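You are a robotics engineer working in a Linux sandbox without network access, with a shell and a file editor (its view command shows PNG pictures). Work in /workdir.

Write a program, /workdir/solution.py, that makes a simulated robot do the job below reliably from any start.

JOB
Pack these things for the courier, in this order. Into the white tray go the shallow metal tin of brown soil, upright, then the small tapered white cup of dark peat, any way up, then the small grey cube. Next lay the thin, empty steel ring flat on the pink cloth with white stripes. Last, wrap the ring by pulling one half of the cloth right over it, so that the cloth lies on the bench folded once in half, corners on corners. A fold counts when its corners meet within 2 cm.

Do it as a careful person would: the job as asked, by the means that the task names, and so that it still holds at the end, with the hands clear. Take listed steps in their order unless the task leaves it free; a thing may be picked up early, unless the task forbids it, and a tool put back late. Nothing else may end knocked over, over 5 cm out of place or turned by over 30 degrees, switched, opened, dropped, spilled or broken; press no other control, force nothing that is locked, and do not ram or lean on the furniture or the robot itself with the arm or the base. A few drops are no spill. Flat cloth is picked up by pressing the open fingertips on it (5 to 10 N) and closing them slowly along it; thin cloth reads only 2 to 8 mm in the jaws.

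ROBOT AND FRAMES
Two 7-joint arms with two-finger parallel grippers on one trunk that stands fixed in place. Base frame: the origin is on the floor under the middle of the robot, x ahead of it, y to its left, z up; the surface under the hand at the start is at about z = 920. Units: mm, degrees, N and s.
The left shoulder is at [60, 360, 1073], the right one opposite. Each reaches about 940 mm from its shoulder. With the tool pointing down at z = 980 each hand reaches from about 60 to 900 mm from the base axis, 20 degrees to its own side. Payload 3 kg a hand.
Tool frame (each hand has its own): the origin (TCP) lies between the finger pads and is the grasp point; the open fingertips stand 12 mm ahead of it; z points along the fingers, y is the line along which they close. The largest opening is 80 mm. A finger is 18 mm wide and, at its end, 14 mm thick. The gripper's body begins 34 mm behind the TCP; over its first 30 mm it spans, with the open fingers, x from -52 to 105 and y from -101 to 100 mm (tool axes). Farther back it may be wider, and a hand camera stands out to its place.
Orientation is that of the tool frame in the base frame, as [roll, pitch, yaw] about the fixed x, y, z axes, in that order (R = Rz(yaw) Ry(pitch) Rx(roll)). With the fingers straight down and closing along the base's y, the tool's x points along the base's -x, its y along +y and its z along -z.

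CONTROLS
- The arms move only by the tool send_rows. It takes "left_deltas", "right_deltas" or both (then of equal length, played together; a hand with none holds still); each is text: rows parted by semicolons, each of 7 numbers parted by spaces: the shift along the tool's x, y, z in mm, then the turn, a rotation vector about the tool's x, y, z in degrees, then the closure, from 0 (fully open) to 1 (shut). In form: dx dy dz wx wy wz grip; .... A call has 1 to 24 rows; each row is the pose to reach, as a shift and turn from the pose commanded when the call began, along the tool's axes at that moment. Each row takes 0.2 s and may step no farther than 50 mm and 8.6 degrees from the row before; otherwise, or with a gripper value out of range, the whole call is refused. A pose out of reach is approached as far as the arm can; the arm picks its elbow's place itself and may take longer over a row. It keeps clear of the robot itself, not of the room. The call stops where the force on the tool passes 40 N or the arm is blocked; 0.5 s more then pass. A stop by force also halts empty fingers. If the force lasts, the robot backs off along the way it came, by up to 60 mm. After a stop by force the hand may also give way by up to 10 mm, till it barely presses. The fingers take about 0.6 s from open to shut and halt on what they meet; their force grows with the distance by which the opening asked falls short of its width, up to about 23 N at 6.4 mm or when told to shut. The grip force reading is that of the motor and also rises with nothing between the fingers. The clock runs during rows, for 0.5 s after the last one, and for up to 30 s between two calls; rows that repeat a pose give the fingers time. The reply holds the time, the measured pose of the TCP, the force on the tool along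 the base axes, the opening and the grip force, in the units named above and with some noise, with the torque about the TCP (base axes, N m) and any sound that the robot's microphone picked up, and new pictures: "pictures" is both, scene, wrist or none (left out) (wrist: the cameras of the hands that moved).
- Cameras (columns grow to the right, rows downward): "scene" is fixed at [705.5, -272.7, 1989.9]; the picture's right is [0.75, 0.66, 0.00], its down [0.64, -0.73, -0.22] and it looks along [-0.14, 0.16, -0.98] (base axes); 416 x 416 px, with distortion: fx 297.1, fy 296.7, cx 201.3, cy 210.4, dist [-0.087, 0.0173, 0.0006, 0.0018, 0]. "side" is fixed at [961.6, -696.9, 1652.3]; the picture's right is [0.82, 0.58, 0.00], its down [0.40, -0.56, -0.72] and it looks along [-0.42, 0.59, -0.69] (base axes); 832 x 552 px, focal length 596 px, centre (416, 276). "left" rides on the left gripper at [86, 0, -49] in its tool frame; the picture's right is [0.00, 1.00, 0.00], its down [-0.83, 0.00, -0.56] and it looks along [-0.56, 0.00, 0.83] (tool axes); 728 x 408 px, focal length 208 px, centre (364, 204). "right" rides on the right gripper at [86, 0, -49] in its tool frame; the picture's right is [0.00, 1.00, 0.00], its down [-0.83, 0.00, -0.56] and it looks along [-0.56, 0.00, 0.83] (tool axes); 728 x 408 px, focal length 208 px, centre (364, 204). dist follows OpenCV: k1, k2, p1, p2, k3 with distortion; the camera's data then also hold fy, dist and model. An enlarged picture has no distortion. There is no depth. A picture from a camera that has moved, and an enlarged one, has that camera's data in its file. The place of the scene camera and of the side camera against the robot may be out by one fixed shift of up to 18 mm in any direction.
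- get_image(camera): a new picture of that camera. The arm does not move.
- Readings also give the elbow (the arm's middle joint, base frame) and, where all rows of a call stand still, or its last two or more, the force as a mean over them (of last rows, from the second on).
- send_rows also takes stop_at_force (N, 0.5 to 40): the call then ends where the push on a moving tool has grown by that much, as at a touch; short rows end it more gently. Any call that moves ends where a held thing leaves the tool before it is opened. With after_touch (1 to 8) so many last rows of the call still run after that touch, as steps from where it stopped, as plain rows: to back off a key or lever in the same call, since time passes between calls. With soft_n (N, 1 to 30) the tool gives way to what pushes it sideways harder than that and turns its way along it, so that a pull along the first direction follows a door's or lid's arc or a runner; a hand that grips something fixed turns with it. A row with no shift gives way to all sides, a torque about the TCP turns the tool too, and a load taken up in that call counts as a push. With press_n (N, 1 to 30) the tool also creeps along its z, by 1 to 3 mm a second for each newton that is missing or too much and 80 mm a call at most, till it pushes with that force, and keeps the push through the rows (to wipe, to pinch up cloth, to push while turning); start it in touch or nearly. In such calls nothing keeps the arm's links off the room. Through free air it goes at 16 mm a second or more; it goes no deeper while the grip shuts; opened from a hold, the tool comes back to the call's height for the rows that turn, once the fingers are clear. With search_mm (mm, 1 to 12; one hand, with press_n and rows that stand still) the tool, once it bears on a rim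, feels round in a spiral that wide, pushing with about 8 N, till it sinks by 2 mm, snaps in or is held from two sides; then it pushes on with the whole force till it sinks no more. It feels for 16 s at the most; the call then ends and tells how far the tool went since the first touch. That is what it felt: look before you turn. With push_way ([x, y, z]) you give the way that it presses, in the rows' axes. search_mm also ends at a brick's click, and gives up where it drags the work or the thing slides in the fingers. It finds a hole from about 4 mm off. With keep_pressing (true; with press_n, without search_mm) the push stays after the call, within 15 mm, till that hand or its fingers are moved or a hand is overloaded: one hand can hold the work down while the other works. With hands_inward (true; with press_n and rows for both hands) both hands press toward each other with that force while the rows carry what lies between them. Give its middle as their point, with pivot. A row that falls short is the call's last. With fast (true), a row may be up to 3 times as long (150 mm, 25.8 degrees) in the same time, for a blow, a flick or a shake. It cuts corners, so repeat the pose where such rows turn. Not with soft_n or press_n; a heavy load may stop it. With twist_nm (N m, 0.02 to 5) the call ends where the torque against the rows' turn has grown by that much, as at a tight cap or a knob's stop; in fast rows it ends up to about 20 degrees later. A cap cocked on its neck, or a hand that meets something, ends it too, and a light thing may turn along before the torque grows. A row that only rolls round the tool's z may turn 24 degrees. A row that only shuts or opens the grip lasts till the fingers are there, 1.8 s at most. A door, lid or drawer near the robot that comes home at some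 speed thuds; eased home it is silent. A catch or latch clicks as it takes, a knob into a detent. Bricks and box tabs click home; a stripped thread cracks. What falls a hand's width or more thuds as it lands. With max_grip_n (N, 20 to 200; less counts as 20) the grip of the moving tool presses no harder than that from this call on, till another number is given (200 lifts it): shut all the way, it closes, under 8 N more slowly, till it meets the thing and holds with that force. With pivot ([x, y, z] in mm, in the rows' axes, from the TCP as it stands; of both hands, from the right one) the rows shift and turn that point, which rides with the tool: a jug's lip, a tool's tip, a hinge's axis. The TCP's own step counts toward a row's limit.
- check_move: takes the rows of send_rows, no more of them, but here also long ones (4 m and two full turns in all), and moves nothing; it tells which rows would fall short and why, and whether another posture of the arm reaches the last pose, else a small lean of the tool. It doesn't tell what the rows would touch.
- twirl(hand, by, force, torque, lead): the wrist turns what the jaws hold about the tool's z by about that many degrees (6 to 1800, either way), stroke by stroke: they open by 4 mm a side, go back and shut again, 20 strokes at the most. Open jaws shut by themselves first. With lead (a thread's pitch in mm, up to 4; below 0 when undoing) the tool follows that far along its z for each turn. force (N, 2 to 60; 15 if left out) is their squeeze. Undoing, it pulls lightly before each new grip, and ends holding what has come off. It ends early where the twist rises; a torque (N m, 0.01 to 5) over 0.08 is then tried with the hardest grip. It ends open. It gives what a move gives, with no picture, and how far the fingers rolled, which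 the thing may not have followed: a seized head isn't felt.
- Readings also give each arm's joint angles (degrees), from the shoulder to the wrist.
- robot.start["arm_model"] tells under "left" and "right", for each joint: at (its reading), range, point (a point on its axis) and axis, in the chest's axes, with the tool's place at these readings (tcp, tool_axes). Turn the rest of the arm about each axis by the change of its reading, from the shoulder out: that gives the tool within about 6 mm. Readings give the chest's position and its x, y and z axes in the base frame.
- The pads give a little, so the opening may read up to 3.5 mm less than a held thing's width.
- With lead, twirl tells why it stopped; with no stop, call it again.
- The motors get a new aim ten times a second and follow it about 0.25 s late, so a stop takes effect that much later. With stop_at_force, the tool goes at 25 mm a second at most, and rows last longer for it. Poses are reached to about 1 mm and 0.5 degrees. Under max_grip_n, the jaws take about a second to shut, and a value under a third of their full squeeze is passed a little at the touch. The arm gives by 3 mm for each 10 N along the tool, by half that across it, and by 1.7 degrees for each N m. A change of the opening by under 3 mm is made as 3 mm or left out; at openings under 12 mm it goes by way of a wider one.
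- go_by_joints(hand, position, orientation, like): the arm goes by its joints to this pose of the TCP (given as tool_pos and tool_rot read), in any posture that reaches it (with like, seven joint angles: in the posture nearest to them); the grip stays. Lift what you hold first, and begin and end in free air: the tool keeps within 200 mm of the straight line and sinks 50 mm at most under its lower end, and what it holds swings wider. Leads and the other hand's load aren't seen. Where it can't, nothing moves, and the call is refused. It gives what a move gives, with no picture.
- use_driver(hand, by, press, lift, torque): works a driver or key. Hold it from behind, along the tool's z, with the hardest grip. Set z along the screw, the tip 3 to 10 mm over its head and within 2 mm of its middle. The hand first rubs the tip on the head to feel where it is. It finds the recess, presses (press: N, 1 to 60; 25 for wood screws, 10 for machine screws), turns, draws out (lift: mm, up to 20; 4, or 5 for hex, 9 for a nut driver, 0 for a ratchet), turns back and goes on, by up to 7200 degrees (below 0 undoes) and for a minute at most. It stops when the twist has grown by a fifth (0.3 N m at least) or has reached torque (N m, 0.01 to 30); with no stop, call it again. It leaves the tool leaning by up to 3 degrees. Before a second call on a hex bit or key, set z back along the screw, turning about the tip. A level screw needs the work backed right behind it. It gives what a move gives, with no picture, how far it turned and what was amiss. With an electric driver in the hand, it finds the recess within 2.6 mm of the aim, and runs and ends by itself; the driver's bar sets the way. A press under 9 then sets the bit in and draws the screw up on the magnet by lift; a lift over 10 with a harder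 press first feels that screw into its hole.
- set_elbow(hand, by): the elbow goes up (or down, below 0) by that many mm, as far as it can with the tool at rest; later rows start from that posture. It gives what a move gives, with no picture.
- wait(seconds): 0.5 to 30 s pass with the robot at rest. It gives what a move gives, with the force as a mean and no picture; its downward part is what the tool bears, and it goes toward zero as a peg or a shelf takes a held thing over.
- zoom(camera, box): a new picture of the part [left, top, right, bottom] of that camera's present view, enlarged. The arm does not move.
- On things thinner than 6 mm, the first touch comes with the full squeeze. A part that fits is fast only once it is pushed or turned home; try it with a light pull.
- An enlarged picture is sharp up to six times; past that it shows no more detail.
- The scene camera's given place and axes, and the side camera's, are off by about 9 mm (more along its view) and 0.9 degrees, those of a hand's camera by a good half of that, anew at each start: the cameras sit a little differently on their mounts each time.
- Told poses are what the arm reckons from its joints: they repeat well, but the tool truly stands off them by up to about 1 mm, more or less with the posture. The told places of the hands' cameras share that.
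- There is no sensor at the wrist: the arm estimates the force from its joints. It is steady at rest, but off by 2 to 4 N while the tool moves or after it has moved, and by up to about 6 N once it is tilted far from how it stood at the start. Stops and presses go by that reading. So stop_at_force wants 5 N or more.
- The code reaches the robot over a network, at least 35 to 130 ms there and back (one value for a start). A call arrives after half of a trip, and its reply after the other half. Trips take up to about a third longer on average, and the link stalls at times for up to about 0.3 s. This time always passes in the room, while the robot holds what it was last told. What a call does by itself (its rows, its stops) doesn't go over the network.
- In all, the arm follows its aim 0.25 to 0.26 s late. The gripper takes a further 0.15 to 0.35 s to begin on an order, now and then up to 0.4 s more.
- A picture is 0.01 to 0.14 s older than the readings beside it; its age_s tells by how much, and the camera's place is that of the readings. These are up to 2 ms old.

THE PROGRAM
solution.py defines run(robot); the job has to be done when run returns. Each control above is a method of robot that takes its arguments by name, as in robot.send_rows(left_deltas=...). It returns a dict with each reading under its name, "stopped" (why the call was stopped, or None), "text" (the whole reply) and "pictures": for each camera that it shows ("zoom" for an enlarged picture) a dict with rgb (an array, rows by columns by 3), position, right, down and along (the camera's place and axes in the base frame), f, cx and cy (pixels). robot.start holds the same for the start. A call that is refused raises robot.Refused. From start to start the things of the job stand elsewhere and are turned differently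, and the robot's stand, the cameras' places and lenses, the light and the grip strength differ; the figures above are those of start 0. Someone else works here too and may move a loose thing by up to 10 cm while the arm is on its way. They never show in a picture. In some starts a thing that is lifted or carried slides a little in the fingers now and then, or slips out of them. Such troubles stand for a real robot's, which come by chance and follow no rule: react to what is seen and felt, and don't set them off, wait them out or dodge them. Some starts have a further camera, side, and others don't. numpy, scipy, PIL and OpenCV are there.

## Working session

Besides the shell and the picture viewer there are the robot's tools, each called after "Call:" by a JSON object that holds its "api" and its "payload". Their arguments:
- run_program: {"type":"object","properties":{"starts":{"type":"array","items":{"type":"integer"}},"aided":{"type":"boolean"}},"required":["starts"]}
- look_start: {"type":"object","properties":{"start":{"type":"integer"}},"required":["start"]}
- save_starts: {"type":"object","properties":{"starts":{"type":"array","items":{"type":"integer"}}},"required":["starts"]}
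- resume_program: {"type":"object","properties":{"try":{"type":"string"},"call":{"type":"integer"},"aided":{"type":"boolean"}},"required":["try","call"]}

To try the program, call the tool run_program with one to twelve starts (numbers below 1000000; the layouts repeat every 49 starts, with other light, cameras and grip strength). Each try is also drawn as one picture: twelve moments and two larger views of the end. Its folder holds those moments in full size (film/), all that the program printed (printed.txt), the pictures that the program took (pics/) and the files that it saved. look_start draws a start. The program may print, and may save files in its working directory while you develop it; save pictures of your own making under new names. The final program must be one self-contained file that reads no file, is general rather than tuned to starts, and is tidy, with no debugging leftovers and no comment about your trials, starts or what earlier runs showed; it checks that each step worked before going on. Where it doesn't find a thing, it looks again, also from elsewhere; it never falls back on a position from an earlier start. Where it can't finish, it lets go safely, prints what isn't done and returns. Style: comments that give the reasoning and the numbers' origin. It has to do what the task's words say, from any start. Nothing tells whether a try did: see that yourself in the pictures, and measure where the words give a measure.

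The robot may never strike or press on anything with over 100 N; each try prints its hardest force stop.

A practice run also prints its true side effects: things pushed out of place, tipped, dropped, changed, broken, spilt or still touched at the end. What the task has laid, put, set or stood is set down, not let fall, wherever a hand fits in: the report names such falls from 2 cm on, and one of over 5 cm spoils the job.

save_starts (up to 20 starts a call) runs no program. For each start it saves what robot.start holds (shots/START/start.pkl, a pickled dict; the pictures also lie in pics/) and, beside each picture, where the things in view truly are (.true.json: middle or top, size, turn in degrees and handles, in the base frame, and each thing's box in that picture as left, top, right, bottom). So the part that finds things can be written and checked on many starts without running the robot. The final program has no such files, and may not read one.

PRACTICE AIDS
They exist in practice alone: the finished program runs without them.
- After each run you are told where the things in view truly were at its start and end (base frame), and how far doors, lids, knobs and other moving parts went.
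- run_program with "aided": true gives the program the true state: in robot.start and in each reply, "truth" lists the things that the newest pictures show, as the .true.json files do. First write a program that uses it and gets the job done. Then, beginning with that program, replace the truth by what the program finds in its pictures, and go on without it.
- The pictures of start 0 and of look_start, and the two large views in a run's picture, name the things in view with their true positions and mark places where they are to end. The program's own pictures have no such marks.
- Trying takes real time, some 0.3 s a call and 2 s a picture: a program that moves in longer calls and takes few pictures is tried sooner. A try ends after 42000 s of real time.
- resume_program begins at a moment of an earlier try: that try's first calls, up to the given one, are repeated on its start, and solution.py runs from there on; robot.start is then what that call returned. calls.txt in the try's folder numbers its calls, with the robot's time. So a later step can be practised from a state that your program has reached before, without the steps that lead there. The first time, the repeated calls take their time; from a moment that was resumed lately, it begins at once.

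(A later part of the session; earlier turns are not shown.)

```bash
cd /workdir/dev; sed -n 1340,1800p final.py
```

```text
            old = self.things[kind]
            if kind != held and old.beside(middle) < 200:
                others = [thing for thing in self.things.values() if thing.kind != held]
                new = spot(old.kind, views, old.xy, 125, others, old.foot)
                # A lying thing's outline is plainer, and other edges mimic it better.
                needed, share = (SURE, 0.5) if old.kind.lying else (FOUND, 0.85)
                if new.score > needed:
                    self.note(new)
                    seen.append(kind)
                # What is mostly hidden matches poorly, but still about the best where it was.
                elif spot(old.kind, views, old.xy, 4, [], old.foot).score > max(0.18, share * new.score):
                    seen.append(kind)
        return seen

    def look_round(self):
        """Look at the cloth from all sides till the cameras agree on it. Returns the views and its middle."""
        rig = self.rig
        views = [rig.view(hand, rig.reading["pictures"][hand]) for hand in HANDS]
        views.append(rig.scene_view(AREA_MIDDLE, 450))
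        for _ in range(3):
            for stand in STANDS:
                corners = pink_corners(views, AREA_MIDDLE, AREA_HALF, 3)
                middle = AREA_MIDDLE if corners is None else corners.mean(0)
                rig.tried({hand: [drawn_in(hand, np.r_[middle, 0, 0, 0, 0] + pose)] for hand, pose in stand.items()})
                views += [rig.view(hand) for hand in HANDS] + [rig.scene_view(AREA_MIDDLE, 450)]
            if calibrate(views, middle):
                return views, middle
            views = views[-3:]  # the cloth may have been moved between two looks
        raise Trouble("the cameras do not agree on the cloth")

    def survey(self):
        """Calibrate the cameras, and find the cloth, the things and what is in the way."""
        rig = self.rig
        views, middle = self.look_round()
        self.cloth = Cloth(views, middle)
        rail = find_rail([view for view in views if view.camera is not rig.cameras["scene"]])
        for kind in (TRAY, TIN, CUBE, RING, CUP):  # the cup, as the easiest to mistake, comes last
            thing = spot(kind, views, AREA_MIDDLE, AREA_HALF, self.things.values())
            if thing.score > FOUND:
                self.things[kind] = thing
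        known = [thing.beside for thing in self.things.values()] + ([rail.gap] if rail else [])
        known.append(lambda cells: norm(cells[..., :2] - middle) - 200)
        self.fixed += ([rail] if rail else []) + find_clutter(views, known)
        standing = [*self.things.values(), *([rail] if rail else [])]
        self.ground = ConvexHull([*self.cloth.corners, *(thing.xy for thing in standing)])

    def look_down(self, place, number=0):
        """Look at a place from high up; with each number from another side."""
        hand = HANDS[int(place[1] < 0)]
        way = place - SHOULDER[hand][:2]
        stand = SHOULDER[hand][:2] + way * np.clip(norm(way), 330, 600) / norm(way)
        with suppress(Trouble):  # from wherever the hand gets to, it still sees much
            # With a tilt of 25 the camera looks nearly straight down, from 60 mm beside the TCP.
            self.go({hand: np.r_[stand, 1150, bearing(way) - SIDE[hand] * 45 * (number % 3), 25, 80]})
        return self.look(place, hand)

    def search(self, kind):
        """Look for a thing, standing or fallen: round its last place, then all over the bench."""
        places = [self.things[kind].xy] if kind in self.things else []
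        views, doubtful = [], []
        for number, place in enumerate([*places, *places, *grid((450, 750), (300, 0, -300))]):
            views += self.look_down(place, number)
            self.update(views[-2:], place, kind)
            thing = max((spot(shape, views, place, 190, self.things.values()) for shape in SHAPES.get(kind, [kind])),
                        key=lambda thing: thing.score)
            # Seen from one side only, a glare can pass for a thing.
            if thing.score > (FOUND if number else SURE):
                return self.note(thing)
            doubtful += [thing] if number else []
        # White on white, a lying cup shows only its shaded side: a third of its outline.
        if kind == CUP and TRAY in self.things:
            thing = spot(LYING_CUP, views, self.things[TRAY].xy, 70, self.things.values())
            if thing.score > 0.32:
                print("The cup is nowhere else, and shows faintly at the tray.")
                return self.note(thing)
        thing = max(doubtful, key=lambda thing: thing.score)
        if thing.score < 0.85 * FOUND:
            raise Trouble(f"the {kind.name} is not to be seen")
        print(f"The {kind.name} shows only faintly.")
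        return self.note(thing)

    def in_place(self, kind):
        thing = self.things[kind]
        if kind is RING:
            fold = self.fold()
            along, across = (thing.xy - fold.ring_place()) @ spin(bearing(fold.way))
            return -7 < along < 12 and abs(across) < 25  # off the crease, but not much farther than planned
        return thing.kind is not LYING_TIN and self.things[TRAY].beside(thing.points()).max() < 0

    # ---- moving things

    def places(self, kind):
        """Where the thing may be set down, and the seats that it has to leave free."""
        if kind is RING:
            return np.r_[self.fold().ring_place(), BENCH + 1][None], []
        tray = self.things[TRAY]
        packed = [self.things[other] for other in list(SEATS)[:list(SEATS).index(kind)]]
        later = list(SEATS)[len(packed) + 1:]
        chosen = seats(tray, self.cloth.middle, packed)
        return tray_places(tray, kind), [chosen[other] for other in later]

    def draw_ring_nearer(self):
        rig, ring = self.rig, self.things[RING]
        hand, hook, drawn = best_hook(ring, self.obstacles(RING))
        self.go({hand: at_height(hook, hook[2] + 30)})
        rig.lower(hand, hook)
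        rig.play({hand: steps([rig.pose[hand], at_height(drawn, rig.pose[hand][2])], GENTLE)}, stop_at_force=10)
        self.rise(hand, RING)
        if RING not in self.update(self.look(ring.xy, hand), ring.xy):
            self.search(RING)

    def stand_tin_up(self):
        """Stand it on the cloth, the one place that is sure to have room for a leaning hand."""
        tin = self.things[TIN]
        hand, pose = best_peek(tin, self.obstacles(TIN))
        self.go({hand: pose})
        views = self.look(tin.xy, hand)
        if TIN not in self.update(views, tin.xy) or norm(self.things[TIN].xy - tin.xy) > 15:
            return self.search(TIN)
        hand, grip, end = best_righting(soil_ahead(self.things[TIN], views[0]), self.cloth.middle, self.obstacles(TIN))
        self.go({hand: at_height(grip, pose[2])})
        with suppress(Trouble):  # the search tells whether it worked
            self.take(hand, LYING_TIN, grip)
        self.unload(hand, LYING_TIN, end)
        self.search(TIN)

    def approach(self, kind, failed):
        """Bring a hand over the thing and see that it is still there. Returns the hand and its grip.

        Grips that the arm can't make are added to the failed ones.
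        """
        for _ in range(10):
            planned = self.things[kind]
            if kind is RING and min(norm(planned.xy - SHOULDER[hand][:2]) for hand in HANDS) > GRIP_REACH:
                self.draw_ring_nearer()
                continue
            if planned.kind is LYING_TIN:
                self.stand_tin_up()
                continue
            places, reserved = self.places(kind)
            barred = [(hand, grip[4]) for hand, grip in failed if planned.beside(grip) < 0]
            hand, grip, end = best_transfer(planned, places, self.obstacles(kind), reserved, barred)
            try:
                self.go({hand: at_height(grip, planned.foot + kind.height + HOVER)})
                self.carry_route(hand, kind, load_points(planned, grip), at_height(grip, grip[2] + CARRY), end, [grip])
            except Trouble:
                failed.append((hand, grip))
                continue
            if kind not in self.update(self.look(planned.xy, hand), planned.xy):
                self.search(kind)
                continue
            thing = self.things[kind]
            shift = np.r_[thing.xy - planned.xy, 0, wrap(thing.yaw - planned.yaw, kind.period or 360), 0, 0]
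            # The plan leaves room for small shifts. A lying cup's yaw is known only to 10 degrees.
            if norm(shift[:2]) < 8 and abs(shift[3]) < 8 + 10 * thing.kind.lying:
                return hand, grip + shift
        raise Trouble(f"could not get over the {kind.name}")

    def take(self, hand, kind, grip):
        rig = self.rig
        if rig.lower(hand, grip) > 3:
            raise Trouble(f"the hand met something on its way down to the {kind.name}")
        width = rig.jaws(hand, 0, max_grip_n=20 if kind is RING else 200)  # the thin ring gives
        # The pads give by up to 3.5 mm, and the cup is gripped under its rim or, lying, by its ends.
        if not -8 < width - 2 * kind.half[1] < (14 if kind is LYING_CUP else 4):
            raise Trouble(f"the jaws read {width:.0f} mm, which is not the {kind.name}")
        rig.load[hand] = load_points(self.things[kind], grip)
        self.carry(hand, kind, [opened(at_height(grip, grip[2] + CARRY), 0)], GENTLE)

    def carry(self, hand, kind, path, pace):
        self.rig.move({hand: path}, pace)
        if self.rig.width(hand) < kind.half[1]:
            raise Trouble(f"the {kind.name} slipped out of the fingers")

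    def carry_to(self, hand, kind, pose):
        rig = self.rig
        self.carry(hand, kind, self.carry_route(hand, kind, rig.load[hand], rig.pose[hand], pose), STEADY)

    def put(self, hand, kind, grip):
        """Carry the thing to its place, see that the place is still there, and set it down."""
        rig, thing = self.rig, self.things[kind]
        stepped_back, felt = False, []
        for _ in range(6):
            places, reserved = self.places(kind)
            pose = best_set_down(hand, thing, grip, places, self.obstacles(kind), reserved + felt)[1]
            if pose is None:
                raise Trouble(f"there is no room to set the {kind.name} down")
            self.carry_to(hand, kind, pose)
            views = self.look(pose[:2], hand)
            seen = self.update(views, pose[:2], kind)
            if kind is RING and not self.cloth_in_place(views):
                self.find_cloth(views)
            elif kind is not RING and TRAY not in seen and not stepped_back:
                self.carry_to(hand, kind, grip)  # the arm may hide the tray: step back for a clear view
                stepped_back = TRAY in self.update(self.look(pose[:2], hand), pose[:2], kind)
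                if not stepped_back:
                    raise Lost("the tray is not where it was")
                continue
            if norm(self.places(kind)[0].mean(0) - places.mean(0)) > 5:
                stepped_back = False
                continue
            above = rig.pose[hand].copy()
            short = rig.lower(hand, opened(at_height(pose, pose[2] - 1), 0))
            if rig.width(hand) < kind.half[1]:
                raise Trouble(f"the {kind.name} slipped out of the fingers")
            if short < 18:  # it may have slid down in the fingers; the tray's rim is 26 mm high
                self.note(holding(thing, grip, pose))
                return self.release(hand, kind, pose[5])
            felt.append(replace(holding(thing, grip, pose), kind=PEG))  # something unseen lies there
            self.carry(hand, kind, [above], GENTLE)
        raise Trouble(f"the place for the {kind.name} is not clear")

    def release(self, hand, kind, opening):
        rig = self.rig
        rig.jaws(hand, max(opening, rig.width(hand) + 8), max_grip_n=200)
        rig.load[hand] = None
        self.rise(hand, kind)

    def rise(self, hand, kind):
        pose = self.rig.pose[hand]
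        self.rig.move({hand: [at_height(pose, max(pose[2], BENCH + kind.height + HOVER + 10))]}, (15, 3, 80))

    def unload(self, hand, kind, pose):
        """Set down at this pose what the hand still holds, if anything, and draw back."""
        rig = self.rig
        if rig.load[hand] is not None and rig.width(hand) > kind.half[1]:
            with suppress(Trouble):
                self.carry(hand, kind, [at_height(rig.pose[hand], max(pose[2] + CARRY, rig.pose[hand][2]))], GENTLE)
                self.carry_to(hand, kind, pose)
                rig.lower(hand, opened(pose, 0))
            if rig.width(hand) > kind.half[1] and rig.pose[hand][2] > pose[2] + 18:
                raise Trouble(f"the {kind.name} can't be set down")
        if rig.load[hand] is not None:
            self.note(replace(self.things[kind], xy=rig.pose[hand][:2].copy()))
        if rig.width(hand) < kind.half[1]:  # empty jaws open only once they are clear of the thing
            self.rise(hand, kind)
        self.release(hand, kind, pose[5])

    def bring(self, kind):
        """One step of the packing: do it, look at the result, and do it again if need be."""
        for needed in (TRAY, kind):
            if needed not in self.things:
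                self.search(needed)
        failed = []
        for _ in range(8):
            if self.in_place(kind):
                return
            hand, grip = self.approach(kind, failed)
            if self.in_place(kind):  # so the look from near by says
                return
            kind = self.things[kind].kind  # as it stands or lies now
            try:
                self.take(hand, kind, grip)
                self.put(hand, kind, grip)
            except Trouble as trouble:
                print(f"Trying again: {trouble}.")
                slipped = self.rig.load[hand] is not None and self.rig.width(hand) < kind.half[1]
                if not slipped and not isinstance(trouble, Lost):
                    failed.append((hand, grip))
                self.unload(hand, kind, grip)  # back where it came from
                self.search(TRAY if isinstance(trouble, Lost) else kind)
                continue
            place = self.things[kind].xy
            seen = self.update(self.look(place, hand), place)
            if kind not in seen:
                self.search(kind)
            elif kind is not RING and TRAY not in seen:
                self.search(TRAY)
        if not self.in_place(kind):
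            raise Trouble(f"the {kind.name} would not stay where it was put")

    def pack(self, kind):
        """Put a thing into the tray. Before and after, see to any that should be there and isn't."""
        for due in 2 * list(SEATS)[:list(SEATS).index(kind) + 1]:
            self.bring(due)

    def check_tray(self):
        """A last look at the tray, as the arms have worked beside it since it was packed."""
        place = self.things[TRAY].xy
        seen = self.update(self.look_down(place), place)
        for kind in (TRAY, *SEATS):
            if kind not in seen:
                self.search(kind)
        self.pack(CUBE)

    def lay_ring(self):
        self.choose_fold()
        self.bring(RING)

    # ---- the cloth

    def cloth_in_place(self, views):
        shift = self.cloth.shift(views, self.cloth.middle, 190)
        return shift is not None and norm(shift) < 6

    def find_cloth(self, views=()):
        """Measure the cloth anew, from both sides with the hands that are free."""
        free = [hand for hand in HANDS if self.rig.load[hand] is None]
        middle = self.cloth.middle
        for hand in free:
            x, _, *rest = STANDS[hand == "right"][hand]
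            pose = np.r_[middle + (x, SIDE[hand] * (170 if len(free) == 2 else 300)), rest]
            self.rig.tried({hand: route(hand, self.rig.pose[hand], drawn_in(hand, pose), self.obstacles())})
        self.cloth = Cloth([*views, *self.look(middle, *free)], middle)

    def choose_fold(self):
        """Choose the easiest fold that the two arms can make without meeting."""
        options = []
        for fold in folds(self.cloth.corners):
            ends = {hand: fold.ends(hand, self.obstacles(RING)) for hand in HANDS}
            # Of two that are alike, rather the one toward the robot.
            options.append((sum(end[0] for end in ends.values()) + 0.1 * fold.way[0], fold, ends))
        options.sort(key=lambda option: option[0])
        for cost, fold, ends in options + options[:1]:
            self.way = fold.way
            if self.rig.can_follow({hand: [at_height(PARK[hand], 1250)] for hand in HANDS},
                                   {hand: [at_height(ends[hand][1], BENCH + 90)] for hand in HANDS},
                                   {hand: fold.arc(*ends[hand][1:], 0, 180)[::6] for hand in HANDS}):
                return

    def fold(self):
        return max(folds(self.cloth.corners), key=lambda fold: fold.way @ self.way)

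    def over_corners(self):
        """Bring both hands over their corners and measure these from near by. Returns the fold."""
        for _ in range(3):
            fold = self.fold()
            self.go({hand: at_height(fold.ends(hand, self.obstacles(RING))[1], BENCH + 90) for hand in HANDS})
            views = self.look(fold.middle, *HANDS)
            self.update(views, fold.middle)
            if not self.cloth_in_place(views):
                self.find_cloth()
            elif not self.in_place(RING):
                self.bring(RING)
            else:
                for hand in HANDS:
                    edge = fold.pose(hand, fold.source[hand], 0, 0, 0, 0)[:2]
                    fold.inset[hand] -= self.cloth.bulge(views, edge, -fold.way)
                return fold
        raise Trouble("the cloth and the ring do not lie still")

    def press(self, openings, force):
        """Press the fingertips of both hands on the cloth, for one row at each of these openings."""
        self.rig.play({hand: np.array([opened(self.rig.pose[hand], opening) for opening in openings])
                       for hand in HANDS}, press_n=force)

    def holds_cloth(self):
        return all(self.rig.width(hand) > 0.9 for hand in HANDS)  # thin cloth reads 2 mm or more

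    def swing(self, fold, ends, first, last):
        self.rig.play({hand: steps([self.rig.pose[hand], *fold.arc(*ends[hand], first, last)], STEADY)
                       for hand in HANDS})

    def smooth(self, fold):
        """Let go, stroke the tabs open with the rear fingers, and press their bends flat."""
        rig, wide = self.rig, fold.STROKE_OPENING
        start = {hand: rig.pose[hand].copy() for hand in HANDS}

        def move(pace, *points):
            rig.move({hand: [np.r_[pose[:2] + along * fold.way, fold.PINCH_Z + up, pose[3:5], wide]
                             for along, up in points] for hand, pose in start.items()}, pace)

        # The rear fingertip goes from 20 mm behind the TCP onto the bend, 6 mm over the lower layer.
        move((10, 3, 12), (0, fold.RELEASE_Z - fold.PINCH_Z))
        move((14, 3, 30), (0, 6), (fold.STROKE, 6))
        self.press([wide] * 4, 7)
        move((20, 3, 30), (fold.STROKE, 66))

    def pull_over(self):
        """One try at the fold. Returns it with its corners as last seen, or None if a grip failed."""
        rig, fold = self.rig, self.over_corners()
        ends = {hand: fold.ends(hand, self.obstacles(RING))[1:] for hand in HANDS}
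        rig.move({hand: [at_height(ends[hand][0], fold.PINCH_Z + 4)] for hand in HANDS}, STEADY)
        self.press([fold.OPENING] * 5, 7)
        self.press([*np.linspace(fold.OPENING, 0, 9)[1:], 0], 7)
        if self.holds_cloth():
            self.swing(fold, ends, 20, 90)
        if self.holds_cloth():
            # The pinch drags the cloth along, by nearly half of the jaws' opening.
            views = self.look(fold.middle, *HANDS)
            for hand in HANDS:
                shift = self.cloth.shift(views, fold.target[hand])
                shift = -12 * fold.way if shift is None else shift
                ends[hand][1][:2] += shift
                fold.target[hand] = fold.target[hand] + shift
            self.swing(fold, ends, 100, 180)
        if self.holds_cloth():
            self.smooth(fold)
            return fold
        # Lay the cloth open again with whichever hand still has it.
        pinch, release = ends["left"]
        gone = np.clip((rig.pose["left"] - pinch)[:2] @ fold.way / norm((release - pinch)[:2]), 0, 1)
        if gone > 0.02:
            self.swing(fold, ends, np.degrees(np.arccos(1 - 2 * gone)), 20)
            rig.move({hand: [opened(at_height(ends[hand][0], fold.RELEASE_Z), 0)] for hand in HANDS}, STEADY)
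        rig.move({hand: [opened(rig.pose[hand], 30), opened(at_height(rig.pose[hand], BENCH + 80), 30)]
                  for hand in HANDS}, (20, 3, 12))
        return None

    def check_fold(self, fold):
        """Measure by how much the corners on each side miss each other, and see that the ring is hidden."""
        # The hands go back along their arc, which is known to be clear, to halfway down the sides.
        rig = self.rig
        rig.tried({hand: [fold.pose(hand, fold.target[hand], -70, BENCH + 160, *rig.pose[hand][4:])] for hand in HANDS})
        views = self.look(fold.middle + 75 * fold.way, *HANDS)
        for hand in HANDS:
            outward, target = SIDE[hand] * fold.left, fold.target[hand]
            corner = cloth_corner(views, target, outward + fold.way)
            beyond = pink_reach(views, target - 150 * fold.way - 35 * outward, -fold.way, 40)
            if corner is None or beyond is None:
                raise Trouble(f"the fold is not to be seen on the {hand}")
            # The outline shows only a top corner that sticks out. One that falls short is given away by
            # the crease: of the side's length, what isn't in the lower layer or the bend (4 mm) is on top.
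            out = np.maximum([(corner - target) @ fold.way, (corner - target) @ outward], 0)
            over = self.cloth.side - 4 - 2 * (150 + beyond)
            miss = max(norm(out), abs(over))
            if miss > 20:
                raise Trouble(f"the cloth's corners on the {hand} miss each other by {miss:.0f} mm")
        if spot(RING, views, self.things[RING].xy, 125, []).score > FOUND:
            raise Trouble("the ring is not covered")

    def wrap_ring(self):
        for _ in range(4):
            if fold := self.pull_over():
                return self.check_fold(fold)
            print("Trying again: a hand lost the cloth.")
            self.find_cloth()
        raise Trouble("the fingers would not hold the cloth")

    def let_go(self):
        """Set down whatever is still held, open the jaws and raise the hands."""
        rig = self.rig
        for hand in HANDS:
            if rig.pose[hand][5] == 0:
                short = rig.lower(hand, at_height(rig.pose[hand], BENCH + 18))
                if short > 3 and not rig.reading["stopped"]:
                    print(f"The {hand} hand can't set down what it holds, and keeps hold of it.")
                    continue
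                rig.jaws(hand, min(rig.width(hand) + 20, 80))
            if rig.pose[hand][2] < BENCH + 150:
                rig.play({hand: steps([rig.pose[hand], at_height(rig.pose[hand], BENCH + 170)], STEADY)})


def run(robot):
    job = Job(robot)
    todo = [("finding the things", job.survey),
            ("the tin into the tray", lambda: job.pack(TIN)),
            ("the cup into the tray", lambda: job.pack(CUP)),
            ("the cube into the tray", lambda: job.pack(CUBE)),
            ("the ring onto the cloth", job.lay_ring),
            ("the fold over the ring", job.wrap_ring),
            ("the last look at the tray", job.check_tray)]
    try:
        while todo:
            todo[0][1]()
            print(f"Done: {todo.pop(0)[0]}.")
    except Exception as trouble:  # whatever went wrong, the hands still have to let go
        print(f"Not done: {'; '.join(name for name, _ in todo)}. Reason: {trouble}.")
    job.let_go()
```

```bash
cd /workdir/dev; cat t_stat.py; python t_stat.py 025 029 033; cat wrap.py; cat rep.py; ls ../runs | tail -30; ls ../data/runs | tail -40
```

```text
import glob,pickle,numpy as np,sys,re
rows=[]
for f in sorted(sum([glob.glob('/workdir/data/runs/%s_*.pkl'%r) for r in sys.argv[1:]],[])):
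    C=pickle.load(open(f,'rb')); K=[np.array(t['own_corners']) for c in C for t in c[2].get('truth',[]) if 'own_corners' in t]
    if not K: continue
    A,B=K[0],K[-1]
    P=min([[(0,1),(2,3)],[(0,2),(1,3)],[(0,3),(1,2)]],key=lambda p:sum(np.linalg.norm(B[a]-B[b]) for a,b in p))
    if np.linalg.norm(B[P[0][0]]-B[P[0][1]])>100: continue
    P=[(a,b) if B[a,2]>B[b,2] else (b,a) for a,b in P]   # top, bottom
    P.sort(key=lambda p:-B[p[1],1])
    e=B[P[0][1],:2]-B[P[1][1],:2]; e/=np.linalg.norm(e)
    mid=[np.array(t['centre']) for c in C for t in c[2].get('truth',[]) if 'own_corners' in t][-1]
    w=np.array([e[1],-e[0]]); w*=np.sign(w@(B[P[0][1],:2]-mid[:2]))
    o=[]
    for (a,b),s in zip(P,(1,-1)):
        d=B[a]-B[b]; o+=[d[:2]@w,-s*d[:2]@e,d[2],np.linalg.norm(d)]
    ring=[np.array(t['centre']) for c in C for t in c[2].get('truth',[]) if t['name']=='specimen ring'][-1]
    q=ring[:2]-(B[P[0][1],:2]+B[P[1][1],:2])/2
    rows.append((round(np.degrees(np.arctan2(w[1],w[0]))/45)*45%360,f[-11:-4],o,-q@w,q@e))
rows.sort(key=lambda r:r[0])
for r in rows: print(r[0],r[1],'L along %4.0f in %3.0f z %3.0f = %4.1f | R along %4.0f in %3.0f z %3.0f = %4.1f'%tuple(r[2]),'ring %.0f %.0f'%r[3:])
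for k in sorted({r[0] for r in rows}):
    M=np.array([r[2] for r in rows if r[0]==k]); print(k,len(M),M.mean(0).round(1),M.std(0).round(1))
0 /025_17 L along    6 in   8 z   2 = 10.2 | R along   -2 in   8 z   3 =  8.8 ring 105 3
0 /025_25 L along    7 in   5 z   3 =  9.1 | R along   -2 in   8 z   2 =  8.5 ring 104 1
0 033_491 L along    6 in   9 z   4 = 11.5 | R along   -5 in   9 z   3 = 10.7 ring 107 0
0 033_493 L along    4 in   5 z   3 =  7.1 | R along   -2 in  11 z   3 = 11.6 ring 106 3
0 033_497 L along    6 in   5 z   6 =  9.8 | R along   -1 in  11 z   3 = 11.4 ring 105 2
0 033_505 L along    8 in   7 z   4 = 11.4 | R along   -1 in   8 z   3 =  8.6 ring 104 1
135 033_506 L along   -3 in   7 z   3 =  8.2 | R along    1 in   4 z  12 = 12.5 ring 107 -2
180 /025_10 L along   -4 in   8 z   3 =  9.4 | R along    0 in   2 z  11 = 11.2 ring 108 -1
180 /025_14 L along   -7 in   5 z   3 =  9.1 | R along    5 in   7 z  12 = 14.8 ring 106 -1
180 /025_20 L along   -3 in   8 z   3 =  9.1 | R along    2 in   1 z   8 =  8.3 ring 107 -3
180 /025_29 L along   -3 in   9 z   3 =  9.9 | R along    1 in   2 z   9 =  9.3 ring 108 -2
180 /025_31 L along   -5 in   6 z   3 =  8.4 | R along    6 in   6 z   7 = 11.0 ring 106 -3
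180 /025_33 L along   -7 in   4 z   3 =  8.6 | R along    7 in   7 z   8 = 12.7 ring 106 -3
180 /025_36 L along   -6 in   7 z   3 =  9.7 | R along    2 in   2 z   9 =  9.4 ring 108 -4
180 /025_37 L along   -5 in   6 z   3 =  8.4 | R along    5 in   4 z   8 = 10.2 ring 107 -2
180 s/025_8 L along   -9 in   7 z   6 = 12.9 | R along    0 in   5 z   7 =  8.6 ring 108 -3
180 /029_26 L along   -7 in   8 z   3 = 11.0 | R along   -4 in   2 z   9 = 10.0 ring 110 -1
180 033_495 L along   -5 in   7 z   3 =  9.1 | R along    3 in   2 z   7 =  7.9 ring 107 -2
180 033_499 L along   -7 in   8 z   3 = 11.0 | R along    5 in   4 z   7 =  9.5 ring 107 -4
180 033_509 L along   -6 in   6 z   3 =  9.0 | R along    2 in   3 z  10 = 10.6 ring 109 -4
225 033_490 L along    3 in   1 z  12 = 12.4 | R along    5 in  14 z   4 = 15.3 ring 104 -1
225 033_494 L along    6 in   4 z   5 =  8.8 | R along    0 in   8 z   5 =  9.8 ring 104 -0
225 033_501 L along    1 in   7 z   7 = 10.0 | R along  -14 in   6 z   8 = 17.2 ring 108 1
225 033_502 L along    1 in   4 z   6 =  7.5 | R along   -4 in  10 z   4 = 11.5 ring 105 1
0 6 [ 6.2  6.5  3.7  9.9 -2.2  9.2  2.8  9.9] [1.2 1.6 1.2 1.5 1.3 1.3 0.4 1.3]
135 1 [-2.9  7.   3.   8.2  0.8  3.5 12.  12.5] [0. 0. 0. 0. 0. 0. 0. 0.]
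180 13 [-5.7  6.8  3.2  9.7  2.6  3.6  8.6 10.3] [1.7 1.4 0.8 1.2 2.9 2.  1.5 1.8]
225 4 [ 2.9  4.1  7.5  9.7 -3.3  9.7  5.2 13.5] [2.1 2.  2.7 1.8 6.8 2.8 1.6 2.9]
"""Dev wrapper: runs the concatenated parts, logs to log.txt and records the replies."""
import contextlib, pickle, time, traceback, numpy as np, gzip
def source():
    return ''.join(open('/workdir/dev/'+f).read() for f in('a_base.py','b_see.py','c_arm.py','d_plan.py','e_job.py'))
def fmt(x):
    if isinstance(x,(float,np.floating)): return '%.2f'%x
    return str(x)
def log(*a): print(*map(fmt,a),flush=True)
class Rec:
    def __init__(s,robot,replay=None):
        s.old=pickle.load(open(replay[0],'rb'))[:replay[1]+1] if replay else []
        s.robot=robot; s.start=s.old[0][2] if replay else robot.start; s.Refused=robot.Refused; s.calls=[('start',{},dict(s.start))]; s.truth={}; s.t(s.start)
    def t(s,r):
        for t in r.get('truth',[]):
            if 'centre' not in t: continue
            o=s.truth.get(t['name']); c=np.array(t.get('own_corners',t['centre'])).ravel()
            if o is None or abs(o-c).max()>2.5:
                if o is not None or t['name'] in('wet soil tin','peat crucible','test mortar cube','specimen ring','sample tray','dish cloth'):
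                    log('      TRUTH',t['name'],c,*(['yaw %s tilt %s'%(t.get('yaw'),t.get('tilt'))] if 'yaw' in t else []))
                s.truth[t['name']]=c
    def __getattr__(s,name):
        def call(**k):
            if len(s.calls)<len(s.old):
                assert s.old[len(s.calls)][0]==name,(len(s.calls),name,s.old[len(s.calls)][0]); r=s.old[len(s.calls)][2]
            else:
                if len(s.calls)==len(s.old): log('=== LIVE')
                r=getattr(s.robot,name)(**k)
            s.calls.append((name,k,dict(r))); n=len(s.calls)-1
            if name=='send_rows':
                extra=[l for l in r['text'].split('\n') if not l.startswith(('left_','right_','chest','clock')) and 'allow a turn' not in l]
                H=[h for h in('left','right') if h+'_deltas' in k]
                log('    #%d t%.1f'%(n,r['clock']),'rows',k[H[0]+'_deltas'].count(';')+1,*['%s %s F%s w%.1f g%.0f'%(h[0],np.array(r[h+'_tool_pos']),np.array(r[h+'_force']).round(0),r[h+'_grip_width'],r[h+'_grasp_force']) for h in H],(r['stopped'] or '')[:70],*[e for e in extra if e!=r['stopped']])
            elif name=='check_move': log('    #%d check'%n,r['text'])
            s.t(r)
            return r
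        return call
def go(robot,entry='run',replay=None):
    np.set_printoptions(precision=1,suppress=True,linewidth=220)
    with open('log.txt','w') as f, contextlib.redirect_stdout(f):
        src=open('/workdir/dev/frozen.txt').read(); G={'log':log,'__name__':'__main__','VARIANT':int(__import__('os').getcwd().split('start')[-1].split('/')[0])%2 if 'start' in __import__('os').getcwd() else 0}; log('VARIANT',G['VARIANT']); exec(compile(src,'sol','exec'),G); open('sol.txt','w').write(src)
        rec=Rec(robot,replay); t=time.time(); end='ok'
        try: (G[entry] if isinstance(entry,str) else lambda r:entry(r,G))(rec)
        except Exception as e: traceback.print_exc(file=f); end=repr(e)
        log('wall',time.time()-t,'cpu',time.process_time())
        pickle.dump(rec.calls,open('calls.pkl','wb'))
    print(end,*[l for l in open('log.txt') if l.startswith(('Trying','Not done','Done'))])
if __name__=='__main__': compile(source(),'x','exec'); open('/workdir/dev/frozen.txt','w').write(source()); print('frozen')
"""Short report on a batch: python rep.py 018"""
import sys,glob,pickle,shutil,numpy as np,os
np.set_printoptions(precision=0,suppress=True,linewidth=200)
for d in sorted(glob.glob('/workdir/runs/%s_*'%sys.argv[1])):
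    s=int(d.split('start')[1]); L=open(d+'/log.txt').read().split('\n')
    print('==',s,'(layout %d)'%(s%49),'done',sum(l.startswith('Done') for l in L),'calls',max([0]+[int(l.split()[0][1:]) for l in L if l.startswith('    #')]),[l for l in L if l.startswith('wall')])
    for l in L:
        if l.startswith(('Trying','Not done','Traceback','insets','  over','widths','short','cloth found')) or 'Error' in l or ('stopped' in l and 'force on the tool changed' not in l and 'left the tool' not in l) or 'out of reach' in l:
            if l.startswith('short') and float(l.split()[1])<3: continue
            if l.startswith('widths') and min(eval(l[7:]))>1.4: continue
            print('   ',l.replace('np.float64','')[:170])
    print('    checks failed',sum('check' in l and 'fall short' in l for l in L))
    if os.path.exists(d+'/calls.pkl'):
        shutil.copy(d+'/calls.pkl','/workdir/data/runs/%s_%d.pkl'%(sys.argv[1],s))
        C=pickle.load(open(d+'/calls.pkl','rb')); K=[t['own_corners'] for c in C for t in c[2].get('truth',[]) if 'own_corners' in t]
        if K:
            K=np.array(K[-1]); P=min([[(0,1),(2,3)],[(0,2),(1,3)],[(0,3),(1,2)]],key=lambda p:sum(np.linalg.norm(K[a]-K[b]) for a,b in p))
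            print('    TRUE MISS',[(K[a]-K[b],round(np.linalg.norm(K[a]-K[b]),1)) for a,b in P].__repr__().replace('array','').replace('np.float64',''))
027_start74
027_start78
027_start80
027_start82
028_start22
028_start26
028_start30
029_start2
029_start26
029_start59
029_start63
029_start66
029_start67
029_start69
029_start80
030_start26
031_start2
032_start2
033_start490
033_start491
033_start493
033_start494
033_start495
033_start497
033_start499
033_start501
033_start502
033_start505
033_start506
033_start509
025_29.pkl
025_31.pkl
025_33.pkl
025_36.pkl
025_37.pkl
025_8.pkl
027_2.pkl
027_5.pkl
027_57.pkl
027_59.pkl
027_63.pkl
027_66.pkl
027_67.pkl
027_69.pkl
027_74.pkl
027_78.pkl
027_80.pkl
027_82.pkl
029_2.pkl
029_26.pkl
029_59.pkl
029_63.pkl
029_66.pkl
029_67.pkl
029_69.pkl
029_80.pkl
031_2.pkl
032_2.pkl
033_490.pkl
033_491.pkl
033_493.pkl
033_494.pkl
033_495.pkl
033_497.pkl
033_499.pkl
033_501.pkl
033_502.pkl
033_505.pkl
033_506.pkl
033_509.pkl
```

```bash
cd /workdir/dev; python wrap.py; cat ../solution.py
```

```text
frozen
import sys; sys.path.insert(0,'/workdir/dev'); import wrap
def run(robot): wrap.go(robot)
```

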